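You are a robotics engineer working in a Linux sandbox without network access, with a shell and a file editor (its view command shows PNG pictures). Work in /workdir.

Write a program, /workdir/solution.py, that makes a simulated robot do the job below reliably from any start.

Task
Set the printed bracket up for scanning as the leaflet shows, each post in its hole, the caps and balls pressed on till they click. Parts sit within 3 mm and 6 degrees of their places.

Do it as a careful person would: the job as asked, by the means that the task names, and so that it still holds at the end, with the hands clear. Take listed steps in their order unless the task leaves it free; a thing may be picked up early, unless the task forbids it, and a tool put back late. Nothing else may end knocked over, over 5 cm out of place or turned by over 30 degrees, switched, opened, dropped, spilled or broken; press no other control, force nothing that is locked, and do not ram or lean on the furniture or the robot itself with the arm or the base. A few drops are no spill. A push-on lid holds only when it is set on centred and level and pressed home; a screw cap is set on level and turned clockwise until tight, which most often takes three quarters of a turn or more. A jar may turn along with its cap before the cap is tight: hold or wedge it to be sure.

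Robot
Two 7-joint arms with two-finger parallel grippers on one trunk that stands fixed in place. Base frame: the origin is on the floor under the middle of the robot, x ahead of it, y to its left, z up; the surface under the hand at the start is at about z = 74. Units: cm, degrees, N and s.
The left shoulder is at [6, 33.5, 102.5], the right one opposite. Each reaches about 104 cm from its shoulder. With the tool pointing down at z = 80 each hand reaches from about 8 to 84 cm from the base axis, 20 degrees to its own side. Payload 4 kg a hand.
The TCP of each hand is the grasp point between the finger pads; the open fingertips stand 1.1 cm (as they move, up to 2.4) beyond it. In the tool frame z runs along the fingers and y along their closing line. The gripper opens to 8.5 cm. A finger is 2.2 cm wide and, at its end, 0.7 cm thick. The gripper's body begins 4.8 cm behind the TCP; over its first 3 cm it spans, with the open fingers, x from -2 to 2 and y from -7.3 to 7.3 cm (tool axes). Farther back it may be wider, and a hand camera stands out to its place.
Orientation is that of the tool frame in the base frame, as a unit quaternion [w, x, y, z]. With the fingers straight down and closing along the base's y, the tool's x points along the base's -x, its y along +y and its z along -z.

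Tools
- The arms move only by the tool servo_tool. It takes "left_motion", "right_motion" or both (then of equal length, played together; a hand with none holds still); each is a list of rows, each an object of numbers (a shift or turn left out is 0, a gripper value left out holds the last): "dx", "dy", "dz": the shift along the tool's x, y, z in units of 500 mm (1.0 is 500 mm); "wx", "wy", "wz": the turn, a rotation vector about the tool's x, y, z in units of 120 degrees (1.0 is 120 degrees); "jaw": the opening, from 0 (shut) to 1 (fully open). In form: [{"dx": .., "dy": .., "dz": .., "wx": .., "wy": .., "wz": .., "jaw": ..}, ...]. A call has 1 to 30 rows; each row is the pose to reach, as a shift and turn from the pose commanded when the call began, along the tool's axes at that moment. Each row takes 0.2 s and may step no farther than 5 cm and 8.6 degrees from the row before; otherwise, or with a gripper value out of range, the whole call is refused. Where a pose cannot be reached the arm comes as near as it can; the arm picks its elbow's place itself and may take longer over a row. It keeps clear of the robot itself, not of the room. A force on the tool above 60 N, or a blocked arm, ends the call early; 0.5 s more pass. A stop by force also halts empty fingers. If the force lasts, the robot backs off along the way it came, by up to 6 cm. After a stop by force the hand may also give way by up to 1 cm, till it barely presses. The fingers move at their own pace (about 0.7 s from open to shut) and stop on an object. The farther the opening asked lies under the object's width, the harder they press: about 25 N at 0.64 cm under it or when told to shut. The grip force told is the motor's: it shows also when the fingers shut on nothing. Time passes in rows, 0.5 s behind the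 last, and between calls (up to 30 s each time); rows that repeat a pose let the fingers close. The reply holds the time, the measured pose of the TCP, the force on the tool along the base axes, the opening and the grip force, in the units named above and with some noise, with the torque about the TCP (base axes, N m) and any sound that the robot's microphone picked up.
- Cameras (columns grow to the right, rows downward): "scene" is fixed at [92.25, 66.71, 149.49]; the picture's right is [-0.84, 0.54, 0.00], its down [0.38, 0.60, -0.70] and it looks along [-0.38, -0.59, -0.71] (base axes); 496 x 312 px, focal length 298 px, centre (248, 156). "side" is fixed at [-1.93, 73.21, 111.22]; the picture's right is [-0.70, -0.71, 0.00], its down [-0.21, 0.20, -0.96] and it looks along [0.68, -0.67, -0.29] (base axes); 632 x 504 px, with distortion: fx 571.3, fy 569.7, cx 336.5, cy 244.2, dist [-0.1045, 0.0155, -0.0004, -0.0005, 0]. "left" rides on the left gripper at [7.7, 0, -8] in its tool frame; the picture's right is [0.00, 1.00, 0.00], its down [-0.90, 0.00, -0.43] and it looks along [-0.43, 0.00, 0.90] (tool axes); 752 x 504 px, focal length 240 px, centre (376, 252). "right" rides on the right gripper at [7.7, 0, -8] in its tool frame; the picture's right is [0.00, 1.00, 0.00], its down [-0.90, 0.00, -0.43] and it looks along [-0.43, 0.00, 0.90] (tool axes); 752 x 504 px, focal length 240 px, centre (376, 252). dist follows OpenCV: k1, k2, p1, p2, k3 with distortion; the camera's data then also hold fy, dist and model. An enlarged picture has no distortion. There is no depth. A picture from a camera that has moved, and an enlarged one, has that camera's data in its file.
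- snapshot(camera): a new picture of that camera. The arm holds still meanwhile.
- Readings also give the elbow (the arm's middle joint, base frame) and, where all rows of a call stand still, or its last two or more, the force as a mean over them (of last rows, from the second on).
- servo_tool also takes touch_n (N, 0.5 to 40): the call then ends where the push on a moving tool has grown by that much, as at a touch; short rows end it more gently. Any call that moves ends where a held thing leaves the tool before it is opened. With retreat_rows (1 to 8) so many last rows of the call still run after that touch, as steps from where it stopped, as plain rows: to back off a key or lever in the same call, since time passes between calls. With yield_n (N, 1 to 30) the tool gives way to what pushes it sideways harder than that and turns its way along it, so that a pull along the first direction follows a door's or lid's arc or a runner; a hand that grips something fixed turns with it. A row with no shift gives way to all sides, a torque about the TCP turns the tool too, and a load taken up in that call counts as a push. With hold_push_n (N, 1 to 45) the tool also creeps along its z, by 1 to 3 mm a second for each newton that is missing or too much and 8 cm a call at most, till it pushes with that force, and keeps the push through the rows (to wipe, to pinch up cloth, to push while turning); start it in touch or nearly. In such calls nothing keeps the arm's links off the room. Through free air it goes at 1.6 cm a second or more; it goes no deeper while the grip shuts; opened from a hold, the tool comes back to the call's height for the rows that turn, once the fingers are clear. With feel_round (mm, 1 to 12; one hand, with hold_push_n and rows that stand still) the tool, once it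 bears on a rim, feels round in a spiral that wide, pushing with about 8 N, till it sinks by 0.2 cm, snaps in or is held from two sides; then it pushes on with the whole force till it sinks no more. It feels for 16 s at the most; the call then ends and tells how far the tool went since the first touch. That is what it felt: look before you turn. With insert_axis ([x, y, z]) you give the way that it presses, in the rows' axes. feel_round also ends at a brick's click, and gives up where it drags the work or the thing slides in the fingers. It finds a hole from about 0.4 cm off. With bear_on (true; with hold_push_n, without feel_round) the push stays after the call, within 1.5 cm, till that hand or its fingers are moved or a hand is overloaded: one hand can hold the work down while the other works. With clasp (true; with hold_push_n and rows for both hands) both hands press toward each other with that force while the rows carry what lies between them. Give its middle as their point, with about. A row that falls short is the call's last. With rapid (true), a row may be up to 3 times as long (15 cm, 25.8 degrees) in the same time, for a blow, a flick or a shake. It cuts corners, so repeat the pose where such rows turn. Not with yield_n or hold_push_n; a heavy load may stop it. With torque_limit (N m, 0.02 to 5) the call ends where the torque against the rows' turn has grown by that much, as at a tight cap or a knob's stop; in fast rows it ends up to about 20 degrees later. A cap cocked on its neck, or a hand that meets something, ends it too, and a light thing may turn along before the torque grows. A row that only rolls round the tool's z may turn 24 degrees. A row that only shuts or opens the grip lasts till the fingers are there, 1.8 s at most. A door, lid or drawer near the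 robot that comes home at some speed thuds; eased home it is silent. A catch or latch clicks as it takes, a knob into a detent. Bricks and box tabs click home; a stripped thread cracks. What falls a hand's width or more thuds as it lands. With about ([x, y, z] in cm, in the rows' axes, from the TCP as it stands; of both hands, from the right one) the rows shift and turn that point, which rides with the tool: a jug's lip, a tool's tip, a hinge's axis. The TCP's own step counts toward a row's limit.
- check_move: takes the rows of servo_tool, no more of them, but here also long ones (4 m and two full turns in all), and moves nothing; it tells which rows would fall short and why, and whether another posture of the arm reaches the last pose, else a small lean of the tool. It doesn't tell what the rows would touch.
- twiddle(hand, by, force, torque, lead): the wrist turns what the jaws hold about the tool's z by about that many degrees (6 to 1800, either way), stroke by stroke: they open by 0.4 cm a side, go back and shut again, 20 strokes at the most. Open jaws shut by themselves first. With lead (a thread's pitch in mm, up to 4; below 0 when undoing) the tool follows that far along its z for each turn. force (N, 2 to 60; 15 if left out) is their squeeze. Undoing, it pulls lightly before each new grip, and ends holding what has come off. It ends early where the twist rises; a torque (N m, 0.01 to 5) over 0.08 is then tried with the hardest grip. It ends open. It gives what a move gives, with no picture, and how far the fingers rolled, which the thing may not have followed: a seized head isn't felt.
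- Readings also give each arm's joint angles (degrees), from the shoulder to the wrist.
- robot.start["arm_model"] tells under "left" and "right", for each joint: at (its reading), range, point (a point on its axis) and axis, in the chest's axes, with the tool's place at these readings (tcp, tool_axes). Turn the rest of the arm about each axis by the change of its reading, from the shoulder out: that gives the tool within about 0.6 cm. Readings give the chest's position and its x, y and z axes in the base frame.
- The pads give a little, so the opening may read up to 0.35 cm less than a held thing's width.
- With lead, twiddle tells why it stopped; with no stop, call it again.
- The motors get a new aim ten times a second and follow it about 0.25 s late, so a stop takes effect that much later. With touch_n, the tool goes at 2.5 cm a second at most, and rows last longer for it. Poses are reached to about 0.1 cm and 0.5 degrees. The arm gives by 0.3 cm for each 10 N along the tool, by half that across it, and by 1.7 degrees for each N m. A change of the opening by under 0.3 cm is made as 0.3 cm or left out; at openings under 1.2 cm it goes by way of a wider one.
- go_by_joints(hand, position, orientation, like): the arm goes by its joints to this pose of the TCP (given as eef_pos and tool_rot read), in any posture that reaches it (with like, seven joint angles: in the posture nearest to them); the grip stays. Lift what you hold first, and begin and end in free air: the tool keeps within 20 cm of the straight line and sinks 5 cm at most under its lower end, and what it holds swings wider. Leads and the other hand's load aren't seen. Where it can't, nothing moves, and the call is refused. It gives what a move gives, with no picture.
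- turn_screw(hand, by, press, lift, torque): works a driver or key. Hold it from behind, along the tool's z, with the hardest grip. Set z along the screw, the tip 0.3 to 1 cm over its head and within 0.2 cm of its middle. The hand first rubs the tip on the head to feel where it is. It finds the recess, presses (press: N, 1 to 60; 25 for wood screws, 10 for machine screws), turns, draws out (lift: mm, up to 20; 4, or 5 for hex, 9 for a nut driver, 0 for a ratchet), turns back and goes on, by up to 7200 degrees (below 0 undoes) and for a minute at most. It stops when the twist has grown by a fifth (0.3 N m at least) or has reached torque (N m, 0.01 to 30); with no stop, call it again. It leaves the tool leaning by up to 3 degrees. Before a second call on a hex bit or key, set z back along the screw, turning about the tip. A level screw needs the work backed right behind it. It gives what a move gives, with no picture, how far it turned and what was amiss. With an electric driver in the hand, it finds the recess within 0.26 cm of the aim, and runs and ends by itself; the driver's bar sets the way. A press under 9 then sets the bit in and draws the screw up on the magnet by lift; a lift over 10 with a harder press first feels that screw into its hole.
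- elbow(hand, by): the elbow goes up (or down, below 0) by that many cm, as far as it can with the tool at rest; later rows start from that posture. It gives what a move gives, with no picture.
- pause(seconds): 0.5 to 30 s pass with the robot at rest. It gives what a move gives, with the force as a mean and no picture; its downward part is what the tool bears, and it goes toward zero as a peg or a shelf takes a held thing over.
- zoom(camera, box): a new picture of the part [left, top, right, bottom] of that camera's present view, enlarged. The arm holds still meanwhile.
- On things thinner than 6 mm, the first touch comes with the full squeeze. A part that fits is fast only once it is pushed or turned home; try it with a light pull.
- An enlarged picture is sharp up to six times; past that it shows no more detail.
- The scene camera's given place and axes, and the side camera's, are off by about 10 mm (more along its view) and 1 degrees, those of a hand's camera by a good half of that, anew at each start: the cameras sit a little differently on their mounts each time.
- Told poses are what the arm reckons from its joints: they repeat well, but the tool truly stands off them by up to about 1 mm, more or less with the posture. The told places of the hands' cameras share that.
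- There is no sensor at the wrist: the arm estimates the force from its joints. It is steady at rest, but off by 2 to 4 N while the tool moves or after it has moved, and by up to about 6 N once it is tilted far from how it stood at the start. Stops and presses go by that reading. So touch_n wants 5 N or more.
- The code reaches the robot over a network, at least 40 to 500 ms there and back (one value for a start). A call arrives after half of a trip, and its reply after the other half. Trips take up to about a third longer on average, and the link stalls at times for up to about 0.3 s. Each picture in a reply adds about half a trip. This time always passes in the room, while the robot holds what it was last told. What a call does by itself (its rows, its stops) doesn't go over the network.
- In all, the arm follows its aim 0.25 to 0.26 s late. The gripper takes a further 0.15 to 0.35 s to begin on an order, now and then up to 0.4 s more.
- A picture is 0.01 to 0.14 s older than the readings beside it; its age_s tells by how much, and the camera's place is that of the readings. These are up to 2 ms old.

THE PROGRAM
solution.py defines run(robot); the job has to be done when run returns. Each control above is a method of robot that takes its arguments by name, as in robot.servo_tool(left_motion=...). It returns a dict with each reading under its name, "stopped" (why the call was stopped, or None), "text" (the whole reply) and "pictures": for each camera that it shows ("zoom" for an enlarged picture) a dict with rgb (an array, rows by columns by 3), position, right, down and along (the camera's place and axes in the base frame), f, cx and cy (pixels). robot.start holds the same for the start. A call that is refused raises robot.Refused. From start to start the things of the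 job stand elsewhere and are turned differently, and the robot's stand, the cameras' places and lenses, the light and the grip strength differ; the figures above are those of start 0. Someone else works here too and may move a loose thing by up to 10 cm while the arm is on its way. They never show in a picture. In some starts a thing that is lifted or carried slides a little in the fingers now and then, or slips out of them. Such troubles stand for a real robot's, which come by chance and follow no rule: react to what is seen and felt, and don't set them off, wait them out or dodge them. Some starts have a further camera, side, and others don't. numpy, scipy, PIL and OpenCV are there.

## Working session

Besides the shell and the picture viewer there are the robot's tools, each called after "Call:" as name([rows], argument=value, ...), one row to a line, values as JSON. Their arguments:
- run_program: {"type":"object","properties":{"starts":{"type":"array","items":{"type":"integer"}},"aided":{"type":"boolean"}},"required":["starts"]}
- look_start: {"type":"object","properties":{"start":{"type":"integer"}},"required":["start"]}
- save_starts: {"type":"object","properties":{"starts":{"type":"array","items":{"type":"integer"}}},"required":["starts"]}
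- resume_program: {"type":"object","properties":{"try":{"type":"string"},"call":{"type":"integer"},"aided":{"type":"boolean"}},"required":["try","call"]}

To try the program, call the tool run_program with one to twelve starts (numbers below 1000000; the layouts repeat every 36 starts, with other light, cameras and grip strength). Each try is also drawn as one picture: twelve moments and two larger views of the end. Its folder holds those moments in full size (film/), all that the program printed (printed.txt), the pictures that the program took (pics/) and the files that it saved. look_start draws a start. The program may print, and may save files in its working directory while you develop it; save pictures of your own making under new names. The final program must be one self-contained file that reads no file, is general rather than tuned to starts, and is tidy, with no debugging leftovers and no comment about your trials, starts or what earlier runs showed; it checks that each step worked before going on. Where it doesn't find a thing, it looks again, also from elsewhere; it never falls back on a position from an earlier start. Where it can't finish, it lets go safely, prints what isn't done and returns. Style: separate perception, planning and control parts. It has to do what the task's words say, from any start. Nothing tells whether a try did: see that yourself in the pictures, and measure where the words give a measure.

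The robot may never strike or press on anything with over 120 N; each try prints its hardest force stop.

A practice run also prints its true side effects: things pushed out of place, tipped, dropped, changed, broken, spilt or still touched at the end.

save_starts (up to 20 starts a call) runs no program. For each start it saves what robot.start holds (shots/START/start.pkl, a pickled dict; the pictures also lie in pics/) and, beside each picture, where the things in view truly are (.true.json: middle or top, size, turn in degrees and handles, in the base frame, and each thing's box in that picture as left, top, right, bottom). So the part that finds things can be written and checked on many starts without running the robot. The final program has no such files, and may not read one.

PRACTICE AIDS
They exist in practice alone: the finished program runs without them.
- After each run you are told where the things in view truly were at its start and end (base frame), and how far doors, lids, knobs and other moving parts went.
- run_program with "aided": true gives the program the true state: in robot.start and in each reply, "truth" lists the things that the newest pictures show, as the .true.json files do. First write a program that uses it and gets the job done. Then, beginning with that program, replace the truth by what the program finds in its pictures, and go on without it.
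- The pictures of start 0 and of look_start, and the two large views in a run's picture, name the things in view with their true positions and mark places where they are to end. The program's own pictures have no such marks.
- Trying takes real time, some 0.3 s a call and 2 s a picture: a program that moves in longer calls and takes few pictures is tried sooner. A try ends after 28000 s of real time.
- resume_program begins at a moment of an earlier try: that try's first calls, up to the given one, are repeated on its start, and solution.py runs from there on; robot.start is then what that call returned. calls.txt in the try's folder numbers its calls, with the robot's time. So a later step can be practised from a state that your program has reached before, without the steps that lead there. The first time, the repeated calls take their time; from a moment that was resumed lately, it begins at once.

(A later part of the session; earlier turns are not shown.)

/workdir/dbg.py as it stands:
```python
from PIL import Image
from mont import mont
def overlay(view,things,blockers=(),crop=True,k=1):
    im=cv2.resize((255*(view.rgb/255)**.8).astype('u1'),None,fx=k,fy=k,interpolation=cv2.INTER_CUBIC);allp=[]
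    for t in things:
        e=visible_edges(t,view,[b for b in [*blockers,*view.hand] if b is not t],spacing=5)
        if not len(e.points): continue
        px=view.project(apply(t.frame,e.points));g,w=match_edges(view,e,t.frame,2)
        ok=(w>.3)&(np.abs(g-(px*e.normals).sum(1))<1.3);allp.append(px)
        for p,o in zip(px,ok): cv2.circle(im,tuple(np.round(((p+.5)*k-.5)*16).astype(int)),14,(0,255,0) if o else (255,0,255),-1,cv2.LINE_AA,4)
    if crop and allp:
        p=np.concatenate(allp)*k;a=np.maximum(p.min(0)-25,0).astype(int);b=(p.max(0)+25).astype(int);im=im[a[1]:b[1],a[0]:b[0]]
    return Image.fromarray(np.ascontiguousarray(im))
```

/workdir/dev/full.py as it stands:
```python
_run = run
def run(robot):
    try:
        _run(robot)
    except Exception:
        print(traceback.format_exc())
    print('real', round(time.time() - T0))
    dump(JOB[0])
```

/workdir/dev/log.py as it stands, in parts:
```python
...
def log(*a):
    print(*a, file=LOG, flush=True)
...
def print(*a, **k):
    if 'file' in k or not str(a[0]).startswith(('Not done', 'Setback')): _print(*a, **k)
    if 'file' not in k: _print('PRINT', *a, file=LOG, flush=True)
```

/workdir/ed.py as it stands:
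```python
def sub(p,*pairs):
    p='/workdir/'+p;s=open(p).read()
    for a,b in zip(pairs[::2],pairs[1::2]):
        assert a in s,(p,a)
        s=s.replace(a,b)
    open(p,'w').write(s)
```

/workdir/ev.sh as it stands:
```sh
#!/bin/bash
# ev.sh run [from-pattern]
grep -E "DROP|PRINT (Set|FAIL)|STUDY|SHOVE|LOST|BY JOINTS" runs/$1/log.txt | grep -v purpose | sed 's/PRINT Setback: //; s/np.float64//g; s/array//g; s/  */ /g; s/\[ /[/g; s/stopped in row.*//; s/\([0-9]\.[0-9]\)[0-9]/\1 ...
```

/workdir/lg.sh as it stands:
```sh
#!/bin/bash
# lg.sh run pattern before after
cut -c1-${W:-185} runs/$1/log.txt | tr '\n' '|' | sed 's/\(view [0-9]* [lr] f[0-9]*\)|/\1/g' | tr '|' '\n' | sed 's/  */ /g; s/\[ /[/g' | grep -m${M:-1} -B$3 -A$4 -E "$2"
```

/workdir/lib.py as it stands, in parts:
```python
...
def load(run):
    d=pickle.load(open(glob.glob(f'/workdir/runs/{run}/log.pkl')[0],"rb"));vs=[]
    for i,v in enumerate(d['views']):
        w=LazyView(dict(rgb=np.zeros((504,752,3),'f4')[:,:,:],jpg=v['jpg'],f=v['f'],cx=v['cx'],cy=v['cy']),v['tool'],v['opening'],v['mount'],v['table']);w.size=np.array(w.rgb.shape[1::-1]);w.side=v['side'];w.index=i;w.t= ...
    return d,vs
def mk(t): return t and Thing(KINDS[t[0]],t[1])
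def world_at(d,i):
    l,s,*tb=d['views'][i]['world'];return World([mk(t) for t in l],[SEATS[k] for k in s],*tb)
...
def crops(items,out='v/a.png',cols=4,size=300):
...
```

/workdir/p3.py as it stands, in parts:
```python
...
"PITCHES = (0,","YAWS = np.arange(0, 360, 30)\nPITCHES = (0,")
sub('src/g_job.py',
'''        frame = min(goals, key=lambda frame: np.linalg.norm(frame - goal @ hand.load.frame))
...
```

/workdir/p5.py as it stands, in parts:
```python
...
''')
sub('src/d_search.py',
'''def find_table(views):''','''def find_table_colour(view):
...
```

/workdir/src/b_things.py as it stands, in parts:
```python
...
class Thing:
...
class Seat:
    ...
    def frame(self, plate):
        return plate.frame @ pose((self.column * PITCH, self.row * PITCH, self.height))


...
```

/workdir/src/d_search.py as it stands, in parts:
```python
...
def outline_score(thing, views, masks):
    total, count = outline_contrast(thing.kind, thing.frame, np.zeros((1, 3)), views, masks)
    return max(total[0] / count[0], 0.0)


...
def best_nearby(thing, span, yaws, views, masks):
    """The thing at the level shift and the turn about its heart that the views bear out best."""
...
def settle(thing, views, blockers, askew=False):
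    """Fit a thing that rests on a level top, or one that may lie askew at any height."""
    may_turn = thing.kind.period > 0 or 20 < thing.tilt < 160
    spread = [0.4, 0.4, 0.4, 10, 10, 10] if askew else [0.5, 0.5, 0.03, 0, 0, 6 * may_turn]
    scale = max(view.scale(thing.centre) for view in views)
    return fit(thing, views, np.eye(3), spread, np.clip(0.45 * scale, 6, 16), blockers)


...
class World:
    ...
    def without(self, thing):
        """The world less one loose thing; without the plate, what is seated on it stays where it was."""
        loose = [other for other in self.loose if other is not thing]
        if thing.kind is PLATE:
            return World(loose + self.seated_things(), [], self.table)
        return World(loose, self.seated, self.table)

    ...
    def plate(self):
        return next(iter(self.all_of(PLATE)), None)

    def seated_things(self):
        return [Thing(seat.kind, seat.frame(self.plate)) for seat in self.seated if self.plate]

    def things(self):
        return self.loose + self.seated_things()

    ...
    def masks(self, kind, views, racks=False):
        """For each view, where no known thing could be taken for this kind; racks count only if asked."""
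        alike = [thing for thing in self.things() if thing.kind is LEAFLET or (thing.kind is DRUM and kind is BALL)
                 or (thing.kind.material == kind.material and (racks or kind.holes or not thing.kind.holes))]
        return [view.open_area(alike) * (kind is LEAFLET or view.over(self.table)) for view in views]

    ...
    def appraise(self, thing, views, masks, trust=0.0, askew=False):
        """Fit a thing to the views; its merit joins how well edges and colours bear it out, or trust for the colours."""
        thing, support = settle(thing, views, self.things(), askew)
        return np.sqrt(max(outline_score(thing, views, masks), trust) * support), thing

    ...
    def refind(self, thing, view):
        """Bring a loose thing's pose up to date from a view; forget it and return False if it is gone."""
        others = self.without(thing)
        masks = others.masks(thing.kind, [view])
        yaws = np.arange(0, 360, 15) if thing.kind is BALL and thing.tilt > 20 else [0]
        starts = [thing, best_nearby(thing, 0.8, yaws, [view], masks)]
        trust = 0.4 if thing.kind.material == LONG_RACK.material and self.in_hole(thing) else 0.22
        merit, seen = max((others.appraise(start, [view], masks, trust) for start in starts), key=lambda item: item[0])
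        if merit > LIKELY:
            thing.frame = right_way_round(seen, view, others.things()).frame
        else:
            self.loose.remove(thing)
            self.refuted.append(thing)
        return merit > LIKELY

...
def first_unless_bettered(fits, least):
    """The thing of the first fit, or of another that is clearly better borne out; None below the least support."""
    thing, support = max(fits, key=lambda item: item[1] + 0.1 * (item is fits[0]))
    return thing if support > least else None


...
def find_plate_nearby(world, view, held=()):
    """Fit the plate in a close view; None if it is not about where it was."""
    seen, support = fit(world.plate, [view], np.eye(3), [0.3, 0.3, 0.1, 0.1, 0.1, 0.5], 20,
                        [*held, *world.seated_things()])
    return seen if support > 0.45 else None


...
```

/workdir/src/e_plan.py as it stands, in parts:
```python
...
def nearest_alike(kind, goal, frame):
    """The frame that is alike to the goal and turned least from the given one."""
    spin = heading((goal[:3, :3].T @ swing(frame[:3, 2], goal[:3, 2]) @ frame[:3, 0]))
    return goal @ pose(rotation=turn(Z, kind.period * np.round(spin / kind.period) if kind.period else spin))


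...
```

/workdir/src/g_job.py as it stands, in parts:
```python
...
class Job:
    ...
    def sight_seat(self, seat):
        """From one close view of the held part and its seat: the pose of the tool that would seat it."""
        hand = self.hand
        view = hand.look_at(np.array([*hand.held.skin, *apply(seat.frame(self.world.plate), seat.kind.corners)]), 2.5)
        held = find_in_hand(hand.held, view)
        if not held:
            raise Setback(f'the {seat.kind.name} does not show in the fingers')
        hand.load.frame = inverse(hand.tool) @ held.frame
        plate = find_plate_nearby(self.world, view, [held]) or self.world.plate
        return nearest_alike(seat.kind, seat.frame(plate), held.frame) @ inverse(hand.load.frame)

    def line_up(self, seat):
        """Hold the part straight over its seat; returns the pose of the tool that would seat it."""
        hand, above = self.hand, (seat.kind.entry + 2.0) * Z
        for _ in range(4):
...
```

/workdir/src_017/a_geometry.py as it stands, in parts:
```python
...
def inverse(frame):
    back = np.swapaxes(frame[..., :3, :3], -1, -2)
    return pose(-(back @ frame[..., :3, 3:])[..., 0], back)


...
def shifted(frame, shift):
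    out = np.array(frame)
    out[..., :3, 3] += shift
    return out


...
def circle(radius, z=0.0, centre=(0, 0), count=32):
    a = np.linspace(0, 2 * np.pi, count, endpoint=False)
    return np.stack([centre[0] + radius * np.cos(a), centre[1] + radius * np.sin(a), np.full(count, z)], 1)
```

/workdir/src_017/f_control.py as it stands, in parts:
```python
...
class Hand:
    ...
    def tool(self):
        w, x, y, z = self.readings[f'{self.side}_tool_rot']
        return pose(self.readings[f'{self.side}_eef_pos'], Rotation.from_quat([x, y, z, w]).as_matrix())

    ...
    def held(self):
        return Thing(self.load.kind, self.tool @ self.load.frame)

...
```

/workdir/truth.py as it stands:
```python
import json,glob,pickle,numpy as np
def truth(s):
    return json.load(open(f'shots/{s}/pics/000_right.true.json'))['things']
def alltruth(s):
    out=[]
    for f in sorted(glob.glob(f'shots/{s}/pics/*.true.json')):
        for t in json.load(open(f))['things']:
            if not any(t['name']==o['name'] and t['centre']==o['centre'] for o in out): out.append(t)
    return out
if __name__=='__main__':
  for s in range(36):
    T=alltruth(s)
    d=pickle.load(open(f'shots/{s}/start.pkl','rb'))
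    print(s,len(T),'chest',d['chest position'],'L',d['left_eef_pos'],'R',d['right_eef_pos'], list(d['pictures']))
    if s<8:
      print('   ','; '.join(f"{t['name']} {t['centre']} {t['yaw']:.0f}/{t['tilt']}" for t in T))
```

View /workdir/v/a.png

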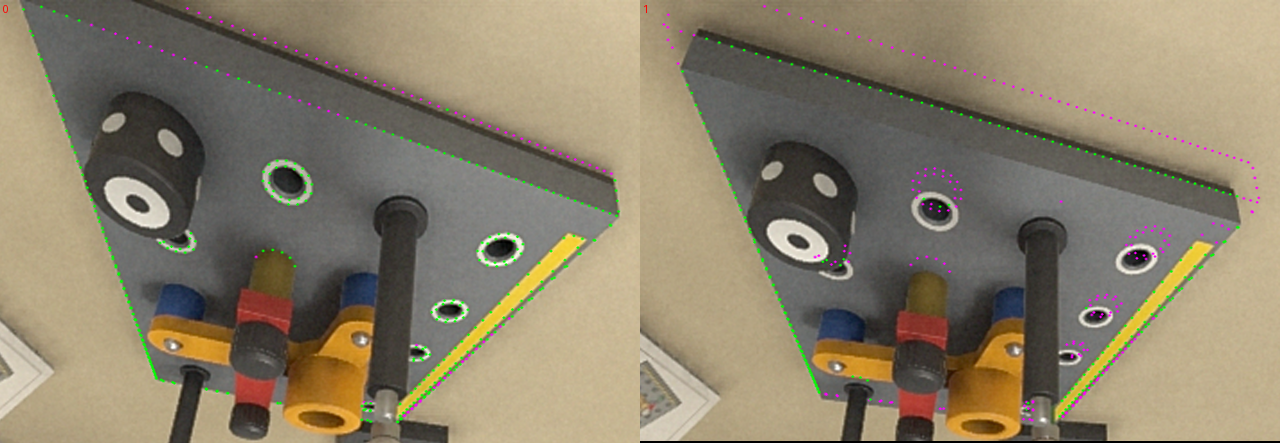

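```bash
cd /workdir && cat > tpl.py <<'E'
from lib import *
d,vs=load('018_start54')
for i in (116,118,120):
    W=world_at(d,i);v=vs[i];v.__dict__['rgb']=cv2.imdecode(v.jpg,1).astype('f4')
    l=mk(d['views'][i]['load']);v.hand.append(Thing(l.kind,v.tool@l.frame))
    t=W.plate;o=W.without(t);m=o.masks(PLATE,[v])
    for s in (t,best_nearby(t,.8,[0],[v],m)):
        f,sup=settle(s,[v],o.things());print(i,s.centre,f.centre,round(sup,2),round(outline_score(f,[v],m),2))
E
python tpl.py
```

```text
116 [68.33  7.83 75.98] [68.36  7.84 75.97] 0.85 0.39
116 [68.33  7.13 75.98] [68.24  6.96 75.98] 0.49 0.64
118 [68.36  7.84 75.97] [68.37  7.83 75.96] 0.82 0.32
118 [68.36  7.14 75.97] [68.26  6.91 75.96] 0.45 0.58
120 [68.26  6.91 75.96] [68.22  6.88 75.96] 0.53 0.63
120 [68.26  6.91 75.96] [68.22  6.88 75.96] 0.53 0.63
```

```bash
cd /workdir && python - <<'E'
from ed import sub
sub('src/d_search.py',
"""        merit, seen = max((others.appraise(start, [view], masks, trust) for start in starts), key=lambda item: item[0])
""","""        found = [others.appraise(start, [view], masks, trust) for start in starts]
        merit, seen = max(found, key=lambda item: item[0] + 0.15 * (thing.kind is PLATE and item is found[0]))
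""",
"""    seen, support = fit(world.plate, [view], np.eye(3), [0.3, 0.3, 0.1, 0.1, 0.1, 0.5], 20,
                        [*held, *world.seated_things()])
    return seen if support > 0.45 else None
""","""    for shift in [0 * X, *circle(0.7, count=6)]:
        start = Thing(PLATE, shifted(world.plate.frame, shift))
        blockers = [*held, *(Thing(seat.kind, seat.frame(start)) for seat in world.seated)]
        fits.append(fit(start, [view], np.eye(3), [0.3, 0.3, 0.1, 0.1, 0.1, 0.5], 20, blockers))
        if fits[-1][1] > 0.75:
            break
    return first_unless_bettered(fits, 0.45)
""",
"""    \"\"\"Fit the plate in a close view; None if it is not about where it was.\"\"\"
""","""    \"\"\"Fit the plate in a close view; None if it is not about where it was.\"\"\"
    fits = []
""")
sub('src/g_job.py',
"""        plate = find_plate_nearby(self.world, view, [held]) or self.world.plate
        return nearest_alike(seat.kind, seat.frame(plate), held.frame) @ inverse(hand.load.frame)
""","""        plate = find_plate_nearby(self.world, view, [held]) or self.world.plate
        error = (plate.centre - self.world.plate.centre) * [1, 1, 0]
        if np.linalg.norm(error) > 0.35:
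            self.world.plate.frame = shifted(self.world.plate.frame, error)
        return nearest_alike(seat.kind, seat.frame(plate), held.frame) @ inverse(hand.load.frame)
""")
E
grep -h "^  plate" runs/01[348]*/log.txt | sed 's/.*plate //; s/rot.*sup/ /' | python -c "
import sys,re,numpy as np
L=list(sys.stdin);print(sum('None' in l for l in L))
a=np.array([[float(x) for x in re.findall(r'-?\d+\.\d*',l)] for l in L if 'None' not in l])
r=np.hypot(a[:,0],a[:,1]);print(len(a),np.percentile(r,[50,90,95]),np.percentile(a[:,3],[0,1,5,10,50,95]));print(a[(a[:,3]<.72)|((r>.25)&(r<.8))])"
cat > tpn.py <<'E'
from lib import *
d,vs=load('018_start54')
for e in d['events']:
    if e[0]=='plate' and 116<e[1]<124:
        i=e[1];W=world_at(d,i);v=vs[i];v.__dict__['rgb']=cv2.imdecode(v.jpg,1).astype('f4')
        l=mk(d['views'][i]['load']);h=Thing(l.kind,v.tool@l.frame);v.hand.append(h)
        print(i,W.plate.centre,find_plate_nearby(W,v,[h]).centre)
E
python tpn.py
```

```text
27
990 [0.03       0.09       0.14317821] [0.46   0.5578 0.68   0.76   0.94   0.99  ]
[[-0.04  0.03  0.04  0.68]
 [-0.05 -0.01 -0.    0.67]
 [-0.   -0.05 -0.01  0.66]
 [-0.01 -0.02  0.    0.54]
 [-0.01 -0.05  0.01  0.65]
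 [-0.03 -0.03 -0.05  0.56]
 [ 0.01  0.01 -0.03  0.66]
 [-0.01 -0.02  0.06  0.68]
 [-0.01  0.04  0.02  0.68]
 [ 0.05 -0.    0.02  0.66]
 [ 0.   -0.    0.01  0.65]
 [-0.01 -0.   -0.01  0.7 ]
 [ 0.03 -0.03 -0.    0.64]
 [-0.    0.01  0.02  0.48]
 [-0.03  0.04  0.09  0.67]
 [ 0.    0.02 -0.    0.71]
 [-0.   -0.04 -0.03  0.51]
 [ 0.02  0.02  0.    0.47]
 [ 0.05 -0.06  0.09  0.65]
 [-0.03  0.1   0.06  0.68]
 [ 0.   -0.05 -0.    0.7 ]
 [ 0.   -0.03  0.05  0.68]
 [ 0.03  0.06  0.04  0.68]
 [-0.02  0.01 -0.    0.49]
 [ 0.04 -0.01 -0.01  0.51]
 [-0.02  0.01  0.03  0.65]
 [-0.    0.04  0.04  0.7 ]
 [ 0.03  0.02  0.05  0.66]
 [ 0.02 -0.03  0.08  0.69]
 [-0.02  0.01 -0.    0.65]
 [-0.01 -0.01  0.03  0.66]
 [-0.03 -0.01  0.    0.46]
 [-0.   -0.01  0.03  0.68]
 [-0.05 -0.04  0.07  0.66]
 [ 0.02  0.02  0.04  0.61]
 [-0.01  0.02 -0.01  0.61]
 [ 0.06 -0.01  0.02  0.64]
 [ 0.06 -0.01  0.01  0.61]
 [ 0.01  0.04 -0.03  0.68]
 [ 0.02 -0.01  0.02  0.65]
 [-0.02  0.    0.01  0.6 ]
 [-0.07 -0.01  0.02  0.64]
 [-0.04  0.01 -0.02  0.71]
 [-0.01 -0.01 -0.01  0.64]
 [ 0.03  0.02 -0.02  0.61]
 [-0.03  0.02  0.02  0.58]
 [-0.03  0.02  0.    0.67]
 [ 0.04 -0.01 -0.01  0.63]
 [ 0.04  0.01  0.04  0.48]
 [-0.03  0.01  0.01  0.6 ]
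 [-0.    0.   -0.    0.6 ]
 [ 0.03 -0.02  0.01  0.49]
 [ 0.   -0.02  0.04  0.62]
 [ 0.02 -0.05  0.06  0.69]
 [-0.01 -0.01 -0.04  0.53]
 [ 0.05 -0.    0.01  0.69]
 [-0.02 -0.    0.01  0.68]
 [-0.    0.01 -0.01  0.61]
 [-0.01  0.01 -0.02  0.69]
 [ 0.05  0.01  0.03  0.63]
 [-0.08 -0.49 -0.02  0.56]]
117 [68.36  7.84 75.97] [68.35  7.84 75.97]
119 [68.26  6.91 75.96] [68.36  7.82 75.96]
121 [68.22  6.88 75.96] [68.36  7.81 75.99]
123 [68.22  6.93 75.96] [68.35  7.84 76.01]
```

```bash
cd /workdir && python - <<'E'
from ed import sub
sub('src/d_search.py',
"""    fits = []
    for shift in [0 * X, *circle(0.7, count=6)]:
        start = Thing(PLATE, shifted(world.plate.frame, shift))
        blockers = [*held, *(Thing(seat.kind, seat.frame(start)) for seat in world.seated)]
        fits.append(fit(start, [view], np.eye(3), [0.3, 0.3, 0.1, 0.1, 0.1, 0.5], 20, blockers))
        if fits[-1][1] > 0.75:
            break
    return first_unless_bettered(fits, 0.45)
""","""    fits = []
    for shift in [0 * X, *circle(0.7, count=6)]:
        start = Thing(PLATE, shifted(world.plate.frame, shift))
        blockers = [*held, *(Thing(seat.kind, seat.frame(start)) for seat in world.seated)]
        fits.append(fit(start, [view], np.eye(3), [0.3, 0.3, 0.1, 0.1, 0.1, 0.5], 20, blockers))
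        if fits[-1][1] > 0.75:
            return fits[-1][0]
    return fits[0][0] if fits[0][1] > 0.45 else None
""")
E
cat > tpn.py <<'E'
from lib import *
import re
n=0
for r in sys.argv[1:]:
    d,vs=load(r);sups=[float(l.split('sup')[-1]) for l in open(f'runs/{r}/log.txt') if l.startswith('  plate')]
    for e,s in zip([e for e in d['events'] if e[0]=='plate'],sups):
        if s<.76:
            i=e[1];W=world_at(d,i);v=vs[i];v.__dict__['rgb']=cv2.imdecode(v.jpg,1).astype('f4');hs=[]
            if d['views'][i]['load']:
                l=mk(d['views'][i]['load']);hs=[Thing(l.kind,v.tool@l.frame)];v.hand+=hs
            p=find_plate_nearby(W,v,hs);n+=1
            if p and np.linalg.norm(p.centre-W.plate.centre)>.2: print(r,i,s,p.centre-W.plate.centre)
            del v.__dict__['rgb']
print(n)
E
python tpn.py $(cd runs; ls -d 013* 018*) & python tpn.py $(cd runs; ls -d 014*); wait; ./mk.sh dev/log.py dev/full.py
```

```text
42
018_start54 119 0.56 [ 0.11  0.91 -0.01]
73
```

Call:
run_program(starts=[27,28,30,31,32,33])

```text
start 27: the program ran to its end; ended at 785 s after 352 calls; force stops 0; side effects: none; picture: runs/020_start27/film.png
truly, at the start (base frame, cm): hole plate middle [61.5, 0.0, 75.0], turned -90.0 degrees; rest post middle [43.5, 7.0, 76.1], turned 84.0 degrees; rest post middle [45.2, 2.1, 76.1], turned -172.0 degrees; rest post middle [36.9, 24.7, 76.1], turned 51.0 degrees; clamp post middle [36.2, 6.9, 76.9], turned 113.0 degrees; clamp post middle [71.6, 19.1, 76.9], turned 157.0 degrees; printed bracket middle [73.6, 35.0, 75.7], turned -49.0 degrees; clamp strap middle [58.0, -17.6, 74.5], turned -28.0 degrees; long stem middle [55.6, -26.2, 79.2], turned -64.0 degrees; long stem middle [59.6, -34.5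, 79.2], turned -64.0 degrees; short stem middle [69.2, -26.1, 76.5], turned -85.0 degrees; target drum middle [48.0, -6.2, 75.9], turned 99.0 degrees; clamp cap middle [76.1, 12.9, 74.8], turned -54.0 degrees; clamp cap middle [57.7, 39.0, 74.8], turned -33.0 degrees; reference ball middle [38.1, -29.1, 75.3], turned 114.0 degrees; reference ball middle [76.7, -5.0, 75.3], turned 149.0 degrees
truly, at the end (base frame, cm): hole plate middle [61.5, 0.0, 75.0], turned -90.0 degrees; rest post middle [59.4, 4.2, 76.9], turned 54.0 degrees; rest post middle [67.8, 0.0, 76.9], turned 44.0 degrees; rest post middle [59.4, -4.2, 76.9], turned 81.0 degrees; clamp post middle [63.6, -4.2, 77.7], turned 61.0 degrees; clamp post middle [63.6, 4.2, 77.7], turned 111.0 degrees; printed bracket middle [63.5, 0.0, 79.5], turned -90.0 degrees; clamp strap middle [63.6, 0.0, 79.1], turned 90.0 degrees; long stem middle [67.8, 8.4, 79.4], turned 41.0 degrees; long stem middle [59.4, -8.4, 79.4], turned -34.0 degrees; short stem middle [55.2, 4.2, 77.3], turned -70.0 degrees; target drum middle [67.8, -8.4, 76.7], turned 53.0 degrees; clamp cap middle [63.6, -4.2, 80.4], turned -45.0 degrees; clamp cap middle [63.6, 4.2, 80.4], turned -64.0 degrees; reference ball middle [59.4, -8.4, 85.0], turned 136.0 degrees; reference ball middle [67.8, 8.4, 85.0], turned -168.0 degrees
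16 of 16 parts are on their seats.
real 963

start 28: the program ran to its end; ended at 910 s after 383 calls; force stops 0; side effects: none; picture: runs/020_start28/film.png
truly, at the start (base frame, cm): hole plate middle [66.5, 0.0, 75.0], turned -90.0 degrees; rest post middle [51.0, 24.7, 76.1], turned 145.0 degrees; rest post middle [82.2, 40.7, 76.1], turned -152.0 degrees; rest post middle [51.6, 0.8, 76.1], turned -171.0 degrees; clamp post middle [46.0, -2.6, 76.9], turned -63.0 degrees; clamp post middle [44.4, 25.5, 76.9], turned -159.0 degrees; printed bracket middle [73.5, 21.3, 75.7], turned 24.0 degrees; clamp strap middle [85.0, -26.7, 74.5], turned -16.0 degrees; long stem middle [61.5, -20.3, 79.2], turned -118.0 degrees; long stem middle [57.2, -28.5, 79.2], turned -118.0 degrees; short stem middle [78.8, -9.9, 76.5], turned 49.0 degrees; target drum middle [68.8, -31.3, 75.9], turned 67.0 degrees; clamp cap middle [72.7, 44.3, 74.8], turned -21.0 degrees; clamp cap middle [50.2, 15.8, 74.8], turned 7.0 degrees; reference ball middle [65.4, -43.9, 75.3], turned -111.0 degrees; reference ball middle [68.9, -21.9, 75.3], turned 22.0 degrees
truly, at the end (base frame, cm): hole plate middle [66.5, 0.0, 75.0], turned -90.0 degrees; rest post middle [64.4, -4.2, 76.9], turned 146.0 degrees; rest post middle [72.8, 0.0, 76.9], turned 164.0 degrees; rest post middle [64.4, 4.2, 76.9], turned -141.0 degrees; clamp post middle [68.6, 4.2, 77.7], turned -33.0 degrees; clamp post middle [68.6, -4.2, 77.7], turned 51.0 degrees; printed bracket middle [68.5, 0.1, 79.5], turned -90.0 degrees; clamp strap middle [68.6, 0.0, 79.1], turned 90.0 degrees; long stem middle [72.8, 8.4, 79.4], turned -42.0 degrees; long stem middle [64.4, -8.4, 79.4],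 turned -88.0 degrees; short stem middle [60.2, 4.2, 77.3], turned 34.0 degrees; target drum middle [72.8, -8.4, 76.7], turned 142.0 degrees; clamp cap middle [68.6, 4.2, 80.4], turned -51.0 degrees; clamp cap middle [68.6, -4.2, 80.4], turned -8.0 degrees; reference ball middle [64.4, -8.4, 85.0], turned -87.0 degrees; reference ball middle [72.8, 8.4, 85.0], turned 91.0 degrees
16 of 16 parts are on their seats.
real 1208

start 30: the program ran to its end; ended at 841 s after 370 calls; force stops 0; side effects: none; picture: runs/020_start30/film.png
truly, at the start (base frame, cm): hole plate middle [66.5, 0.0, 75.0], turned -90.0 degrees; rest post middle [52.9, 8.8, 76.1], turned 149.0 degrees; rest post middle [49.3, -9.3, 76.1], turned 162.0 degrees; rest post middle [70.5, 32.2, 76.1], turned -110.0 degrees; clamp post middle [72.4, 28.1, 76.9], turned -83.0 degrees; clamp post middle [44.0, 4.2, 76.9], turned -130.0 degrees; printed bracket middle [84.8, 34.1, 75.7], turned -71.0 degrees; clamp strap middle [73.1, -40.8, 74.5], turned 167.0 degrees; long stem middle [60.7, -18.3, 79.2], turned -95.0 degrees; long stem middle [59.9, -27.5, 79.2], turned -95.0 degrees; short stem middle [51.5, -25.3, 76.5], turned -128.0 degrees; target drum middle [67.6, -19.9, 75.9], turned -111.0 degrees; clamp cap middle [56.7, 41.0, 74.8], turned -84.0 degrees; clamp cap middle [67.1, 48.2, 74.8], turned 63.0 degrees; reference ball middle [81.5, 1.4, 75.3], turned 141.0 degrees; reference ball middle [51.1, 3.4, 75.3], turned -98.0 degrees
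truly, at the end (base frame, cm): hole plate middle [66.5, 0.0, 75.0], turned -90.0 degrees; rest post middle [64.4, -4.1, 76.9], turned 119.0 degrees; rest post middle [72.8, 0.0, 76.9], turned 147.0 degrees; rest post middle [64.4, 4.3, 76.9], turned -110.0 degrees; clamp post middle [68.6, 4.2, 77.7], turned -83.0 degrees; clamp post middle [68.6, -4.2, 77.7], turned 140.0 degrees; printed bracket middle [68.6, 0.1, 79.5], turned -90.0 degrees; clamp strap middle [68.6, 0.0, 79.1], turned -90.0 degrees; long stem middle [64.4, -8.4, 79.4], turned -79.0 degrees; long stem middle [72.8, 8.4, 79.4], turned -20.0 degrees; short stem middle [60.2, 4.2, 77.3], turned -171.0 degrees; target drum middle [72.8, -8.4, 76.7], turned -141.0 degrees; clamp cap middle [68.6, -4.2, 80.6], turned 157.0 degrees; clamp cap middle [68.6, 4.2, 80.4], turned 33.0 degrees; reference ball middle [72.8, 8.4, 85.0], turned 91.0 degrees; reference ball middle [60.2, 4.2, 80.8], turned -151.0 degrees
16 of 16 parts are on their seats.
real 1162

start 31: the program ran to its end; ended at 640 s after 334 calls; force stops 0; side effects: none; picture: runs/020_start31/film.png
truly, at the start (base frame, cm): hole plate middle [65.0, -3.9, 75.0], turned -97.0 degrees; rest post middle [79.0, 34.1, 76.1], turned 115.0 degrees; rest post middle [64.0, 36.3, 76.1], turned 35.0 degrees; rest post middle [40.4, -2.8, 76.1], turned -133.0 degrees; clamp post middle [41.4, 17.9, 76.9], turned -80.0 degrees; clamp post middle [54.7, 35.3, 76.9], turned 175.0 degrees; printed bracket middle [69.8, 23.2, 75.7], turned -61.0 degrees; clamp strap middle [43.7, -13.8, 74.5], turned -65.0 degrees; long stem middle [62.6, -31.3, 79.2], turned -109.0 degrees; long stem middle [59.5, -39.9, 79.2],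 turned -109.0 degrees; short stem middle [51.0, -23.6, 76.5], turned -177.0 degrees; target drum middle [47.7, -43.7, 75.9], turned 4.0 degrees; clamp cap middle [61.3, 41.3, 74.8], turned 103.0 degrees; clamp cap middle [36.1, 12.6, 74.8], turned 90.0 degrees; reference ball middle [45.8, 3.4, 75.3], turned -120.0 degrees; reference ball middle [77.8, -19.6, 75.3], turned -172.0 degrees
truly, at the end (base frame, cm): hole plate middle [65.0, -3.9, 75.0], turned -97.0 degrees; rest post middle [71.2, -4.7, 76.9], turned 108.0 degrees; rest post middle [63.5, 0.5, 76.9], turned 13.0 degrees; rest post middle [62.4, -7.8, 76.9], turned -110.0 degrees; clamp post middle [66.5, -8.4, 77.7], turned -162.0 degrees; clamp post middle [67.6, -0.1, 77.7], turned 137.0 degrees; printed bracket middle [66.9, -4.2, 79.5], turned -97.0 degrees; clamp strap middle [67.0, -4.2, 79.1], turned -97.0 degrees; long stem middle [72.3, 3.6, 79.4], turned -57.0 degrees; long stem middle [61.8, -12.0, 79.4], turned -72.0 degrees; short stem middle [59.3, 1.0, 77.3], turned -154.0 degrees; target drum middle [70.1, -13.1, 76.7], turned -3.0 degrees; clamp cap middle [67.6, -0.1, 80.6], turned 35.0 degrees; clamp cap middle [66.5, -8.4, 80.4], turned 23.0 degrees; reference ball middle [59.3, 1.0, 80.8], turned -143.0 degrees; reference ball middle [72.3, 3.6, 85.0], turned 162.0 degrees
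16 of 16 parts are on their seats.
real 857

start 32: the program ran to its end; ended at 722 s after 362 calls; force stops 0; side effects: none; picture: runs/020_start32/film.png
truly, at the start (base frame, cm): hole plate middle [57.6, 1.6, 75.0], turned -1.0 degrees; rest post middle [69.0, 29.4, 76.1], turned 164.0 degrees; rest post middle [36.2, 22.8, 76.1], turned 58.0 degrees; rest post middle [73.5, 29.7, 76.1], turned -141.0 degrees; clamp post middle [73.6, 8.0, 76.9], turned 61.0 degrees; clamp post middle [71.9, 44.7, 76.9], turned 20.0 degrees; printed bracket middle [68.8, 20.6, 75.7], turned 84.0 degrees; clamp strap middle [66.7, -40.2, 74.5], turned 79.0 degrees; long stem middle [52.5, -20.1, 79.2], turned -90.0 degrees; long stem middle [52.5, -29.3, 79.2], turned -90.0 degrees; short stem middle [38.4, -20.1, 76.5], turned 77.0 degrees; target drum middle [64.6, -19.2, 75.9], turned 30.0 degrees; clamp cap middle [38.0, 17.0, 74.8], turned 169.0 degrees; clamp cap middle [59.8, 39.3, 74.8], turned 63.0 degrees; reference ball middle [45.0, -14.5, 75.3], turned -161.0 degrees; reference ball middle [35.8, -28.8, 75.3], turned -44.0 degrees
truly, at the end (base frame, cm): hole plate middle [57.6, 1.6, 75.0], turned -1.0 degrees; rest post middle [61.7, -0.6, 76.9], turned 133.0 degrees; rest post middle [57.7, 7.9, 76.9], turned 57.0 degrees; rest post middle [53.3, -0.4, 76.9], turned -172.0 degrees; clamp post middle [61.8, 3.7, 77.7], turned 31.0 degrees; clamp post middle [53.4, 3.8, 77.7], turned -56.0 degrees; printed bracket middle [57.6, 3.6, 79.5], turned -1.0 degrees; clamp strap middle [57.6, 3.7, 79.1], turned 180.0 degrees; long stem middle [65.9, -0.6, 79.4], turned -76.0 degrees; long stem middle [49.3, 8.0, 79.4], turned -61.0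 degrees; short stem middle [53.3, -4.7, 77.3], turned 107.0 degrees; target drum middle [66.0, 7.8, 76.7], turned 44.0 degrees; clamp cap middle [61.8, 3.7, 80.4], turned 93.0 degrees; clamp cap middle [53.4, 3.8, 80.4], turned 48.0 degrees; reference ball middle [53.3, -4.7, 80.8], turned -134.0 degrees; reference ball middle [49.3, 8.0, 85.0], turned 89.0 degrees
16 of 16 parts are on their seats.
real 956

start 33: the program ran to its end; ended at 762 s after 337 calls; force stops 0; side effects: none; picture: runs/020_start33/film.png
truly, at the start (base frame, cm): hole plate middle [62.8, -12.4, 75.0], turned -95.0 degrees; rest post middle [62.4, 25.1, 76.1], turned -152.0 degrees; rest post middle [43.3, 12.2, 76.1], turned 92.0 degrees; rest post middle [74.8, 29.7, 76.1], turned 150.0 degrees; clamp post middle [76.7, -14.6, 76.9], turned 166.0 degrees; clamp post middle [52.7, 34.7, 76.9], turned -81.0 degrees; printed bracket middle [73.1, 8.2, 75.7], turned -81.0 degrees; clamp strap middle [66.4, -45.1, 74.5], turned 138.0 degrees; long stem middle [36.1, -29.3, 79.2], turned -53.0 degrees; long stem middle [41.6, -36.7, 79.2], turned -53.0 degrees; short stem middle [45.9, -48.0, 76.5], turned -77.0 degrees; target drum middle [67.1, -29.6, 75.9], turned 110.0 degrees; clamp cap middle [46.5, 4.3, 74.8], turned 100.0 degrees; clamp cap middle [69.0, 20.4, 74.8], turned -115.0 degrees; reference ball middle [43.4, -10.3, 75.3], turned -53.0 degrees; reference ball middle [78.3, -19.2, 75.3], turned -15.0 degrees
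truly, at the end (base frame, cm): hole plate middle [62.8, -12.4, 75.0], turned -95.0 degrees; rest post middle [69.0, -13.0, 76.9], turned -143.0 degrees; rest post middle [61.0, -8.0, 76.9], turned 41.0 degrees; rest post middle [60.3, -16.4, 76.9], turned 160.0 degrees; clamp post middle [64.5, -16.8, 77.7], turned 145.0 degrees; clamp post middle [65.3, -8.4, 77.7], turned 154.0 degrees; printed bracket middle [64.7, -12.6, 79.5], turned -95.0 degrees; clamp strap middle [64.9, -12.6, 79.1], turned -95.0 degrees; long stem middle [69.8, -4.6, 79.4], turned -149.0 degrees; long stem middle [59.9, -20.6, 79.4], turned -30.0 degrees; short stem middle [56.9, -7.6, 77.3], turned -53.0 degrees; target drum middle [68.2, -21.4, 76.7], turned 90.0 degrees; clamp cap middle [65.3, -8.4, 80.4], turned 64.0 degrees; clamp cap middle [64.5, -16.8, 80.4], turned -91.0 degrees; reference ball middle [56.9, -7.6, 80.8], turned -97.0 degrees; reference ball middle [59.9, -20.6, 85.0], turned -111.0 degrees
16 of 16 parts are on their seats.
real 933
```

```bash
cd /workdir && for s in 27 28 30 31 32 33; do echo -n "$s: "; ./ev.sh 020_start$s | sed 's/BY JOINTS[^;]*;/J;/g' | cut -c1-600; done; grep -hE "heard: snap" runs/020*/log.txt | grep -v "touch_n\|hold_push" | sed 's/  */ /g' | cut -c1-150
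```

```text
27: the rest post is not between the fingers.; STUDY rest post [43.5 7.0 76.1 ] 0 -> [(([43.4, 7.0, 76.1]), 0)] 0.8;
28: it found no way there; nothing moved.;it found no way there; nothing moved.;the ball is not between the fingers.; STUDY ball [68.3 -22.0 75.4 ] 76 -> [(([68.4, -22.0, 75.4]), 76)] 0.8; STUDY ball [47.3 -0.2 75.4 ] 76 -> [(([47.3, -0.1, 75.4]), 76)] 0.8;the ball did not go into its seat.;
30: the short stem does not show in the fingers.;
31: 
32: the short stem does not show in the fingers.; J;
33: 
 t420 l n4 at[68.42 -4.1 82.59] e[ 0. 0.02 -0.05] r0.5 w3.08 g0.0 F[-2.0, 1.1, -1.0] heard: snap
 t312 l n4 at[67.45 -0.19 82.62] e[-0.02 -0.01 -0.04] r0.0 w3.09 g0.1 F[-0.4, -0.3, -0.6] heard: snap
```

View /workdir/runs/020_start31/film.png

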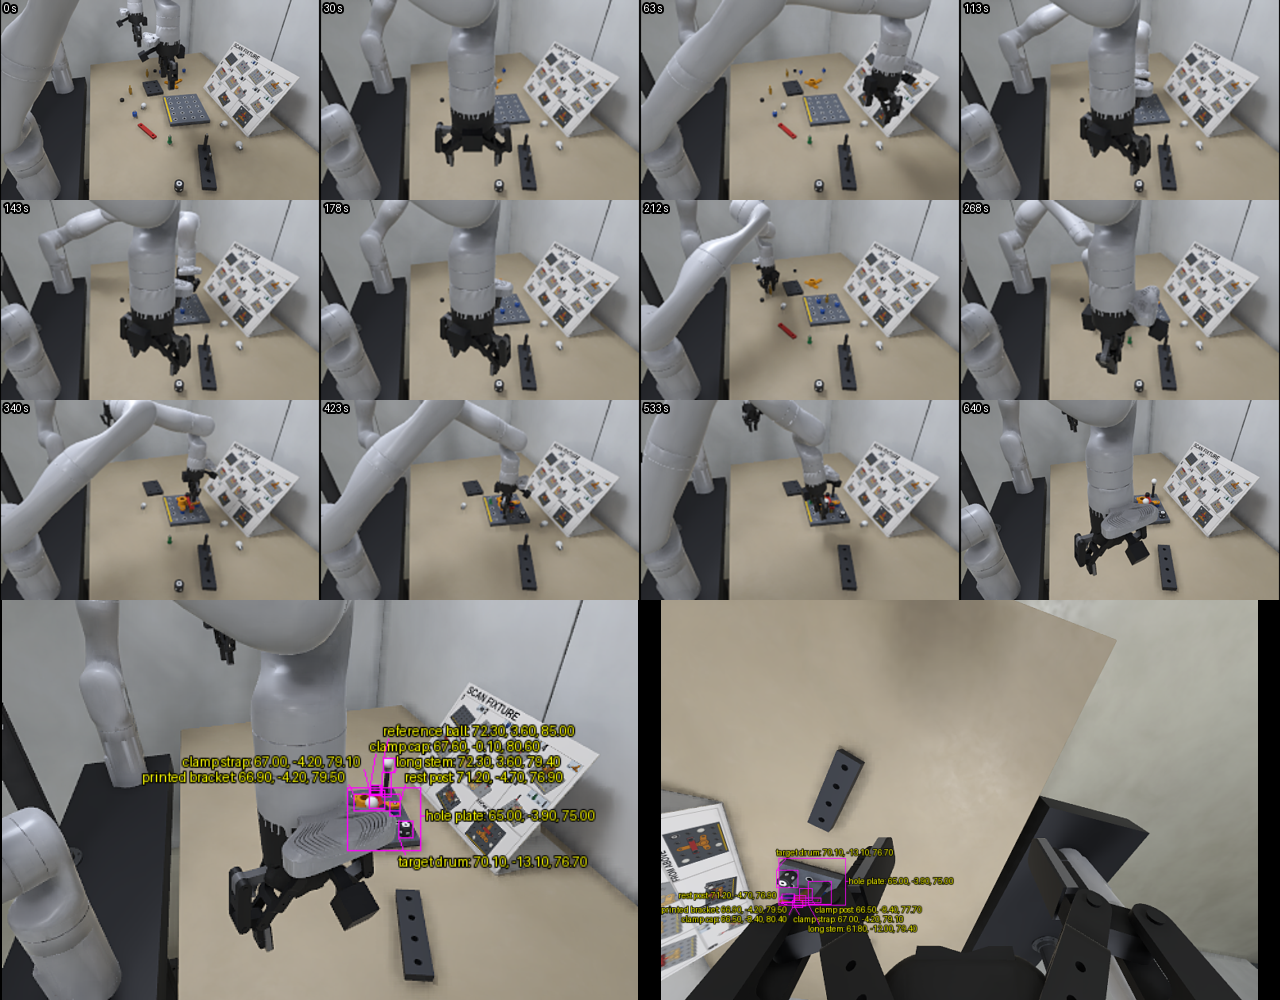

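```bash
cd /workdir && W=150 ./lg.sh 020_start28 "found no way" 5 9; echo; W=170 ./lg.sh 020_start28 "did not go into" 9 0; echo;  W=150 ./lg.sh 020_start30 "does not show" 3 9 | grep -E "in hand|SEAT|way"; W=150 ./lg.sh 020_start32 "does not show" 3 9 | grep -E "in hand|SEAT|way"
```

```text
 t677 r n4 {'touch_n': 8.0} at[68.2 -22.19 76.8 ] e[-0.06 -0.02 0.01] r0.1 w4.51 g0.0 F[0.2, 0.5, 1.1]
 view 121 r f827 refind ball [68.46 -22.09 75.41] [-0.04 -0.06 0. ] rot[0. -0. 2.61] merit0.59/0.59
 t680 r n4 at[68.25 -22.14 76.75] e[0.05 0.05 -0.05] r0.1 w2.75 g31.5 F[-0.8, 0.5, 2.4]
 t681 r n4 at[68.23 -22.11 79.77] e[-0.02 0.03 0.02] r0.0 w2.75 g32.0 F[0.7, 0.0, 0.4]
 t685 r n13 at[68.25 -22.16 102.01] e[0.02 -0.05 0.01] r0.0 w2.75 g31.4 F[0.3, -1.1, 1.3]
PRINT Setback: it found no way there; nothing moved.
SEAT 15 ball #1 real 887
 view 122 r f240 t688 r n2 at[68.24 -22.16 102.01] e[-0.01 0. 0.01] r0.0 w2.75 g31.5 F[0.2, -1.2, 1.3]
PRINT Setback: it found no way there; nothing moved.
SEAT 15 ball #2 real 891
 view 123 r f240 t692 r n11 at[68.24 -22.22 79.7 ] e[-0.04 -0.01 -0.05] r0.0 w2.75 g31.9 F[1.8, 1.0, 1.2]
 t693 r n3 at[68.29 -22.21 78.27] e[0.01 -0. 0.02] r0.0 w2.75 g32.0 F[0.8, 1.5, -1.8]
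 t696 r n13 {'touch_n': 8.0} at[68.25 -22.17 76.74] e[0.19 0.08 1.07] r0.3 w2.75 g31.7 F[-0.9, 0.7, 0.5] stopped in row 12 : TOUCH
 t698 r n4 at[68.26 -22.16 76.74] e[0.01 0.01 0. ] r0.0 w3.67 g0.0 F[-0.6, 0.8, 0.1]
 t701 r n6 at[68.35 -22.21 83.8 ] e[0.09 -0.05 0.06] r0.0 w3.67 g0.2 F[-0.1, 0.6, 2.0]

 t843 l n23 at[72.32 9.89 89.54] e[-0.03 0.04 0.14] r0.5 w2.68 g32.2 F[2.6, -2.9, 0.1]
 view 142 l f240 refind hole plate [66.42 0.08 76.08] [0.08 -0.06 -0. ] rot[-0. -0. 0.04] merit0.63/0.63
 view 143 l f612 in hand ball [-0.01 0.01 0.01] rot[0.43 0.54 -0.71] sup0.82/0.79/0.65/0.88/0.19
 plate [0.01 0.02 0.01] rot[0.01 0.02 0.01] sup0.96
 t846 l n3 at[72.33 9.87 87.64] e[-0.07 0.04 -0.05] r0.5 w2.68 g31.8 F[3.6, -1.7, 0.4]
 t849 l n13 {'touch_n': 14.0} at[72.57 9.73 87.41] e[0.45 -0.2 2.37] r0.9 w2.68 g32.1 F[2.8, -1.3, 0.1] stopped in row 10 : TOUCH
 t866 l n3 {'hold_push_n': 14, 'feel_round': 3} at[72.95 9.87 87.41] e[0.38 0.14 0. ] r0.4 w2.68 g31.3 F[2.5, -1.2, 7.5] the left tool went since the first touch: [0
 view 144 l f701 in hand ball [-0.01 -0. 0.01] rot[-0.1 0.8 0.04] sup0.83/0.81/0.26/0.88/0.08
 plate [0.02 0.03 0.01] rot[0.01 0. -0.01] sup0.77
PRINT Setback: the ball did not go into its seat.

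 view 88 r f697 in hand short stem None sup0.99/0.34/0.41/0.31/0.25
SEAT 10 short stem #1 real 647
 view 91 r f654 in hand short stem [-0.01 -0. 0.01] rot[-0.09 -1.42 0.04] sup0.99/0.79/0.73/0.76/0.73
 view 87 r f672 in hand short stem None sup0.99/0.34/0.26/0.23/0.23
SEAT 10 short stem #1 real 575
 view 90 r f604 in hand short stem [-0. 0. 0.01] rot[-0.09 -0.26 0.02] sup0.99/0.84/0.47/0.79/0.39
 view 91 r f672 in hand short stem [-0.01 0.03 0.01] rot[-0.87 0.07 0.15] sup0.98/0.40/0.24/0.23/0.22
```

```bash
cd /workdir && W=170 ./lg.sh 020_start28 "did not go into" 0 14 | tail -9; python -c "
from lib import *
crops([('020_start30',88),('020_start30',91),('020_start32',87),('020_start32',91),('020_start28',143),('020_start28',144),('020_start28',147),('020_start28',148)],cols=4,size=300)"
```

```text
 plate [0. 0.03 -0.01] rot[0.02 -0.01 -0.01] sup0.92
 t875 l n3 at[72.4 9.94 87.66] e[-0.02 0.03 0.01] r0.2 w2.68 g31.3 F[3.0, -1.2, 0.2]
 t878 l n14 {'touch_n': 14.0} at[72.46 9.76 86.48] e[0.34 -0.26 1.62] r0.8 w2.68 g31.5 F[3.8, -1.6, -0.1] heard: snap stopped in row 14 : TOUCH
 t881 l n4 at[72.51 9.87 86.49] e[0.05 0.11 0.01] r0.7 w3.76 g0.0 F[3.9, -1.3, 1.6]
 t883 l n6 at[72.49 9.86 93.57] e[-0.02 -0.01 0.08] r0.1 w3.76 g0.1 F[2.8, -0.2, 0.1]
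 view 148 l f934 plate [-0.01 -0.02 0.01] rot[-0. -0.01 -0.07] sup0.43
 on seat ball [0.01 0.01 0.03] rot[-0.28 -0.11 -0.01] sup0.88/0.09
 t902 l n72 at[59.74 3.72 97.94] e[-0.04 -0.06 -0.06] r0.0 w8.51 g0.0 F[2.1, -2.0, 0.9]
 view 149 l f240 view 150 l f740 plate [0.01 -0.05 0.02] rot[-0.01 0.02 0.01] sup0.99
```

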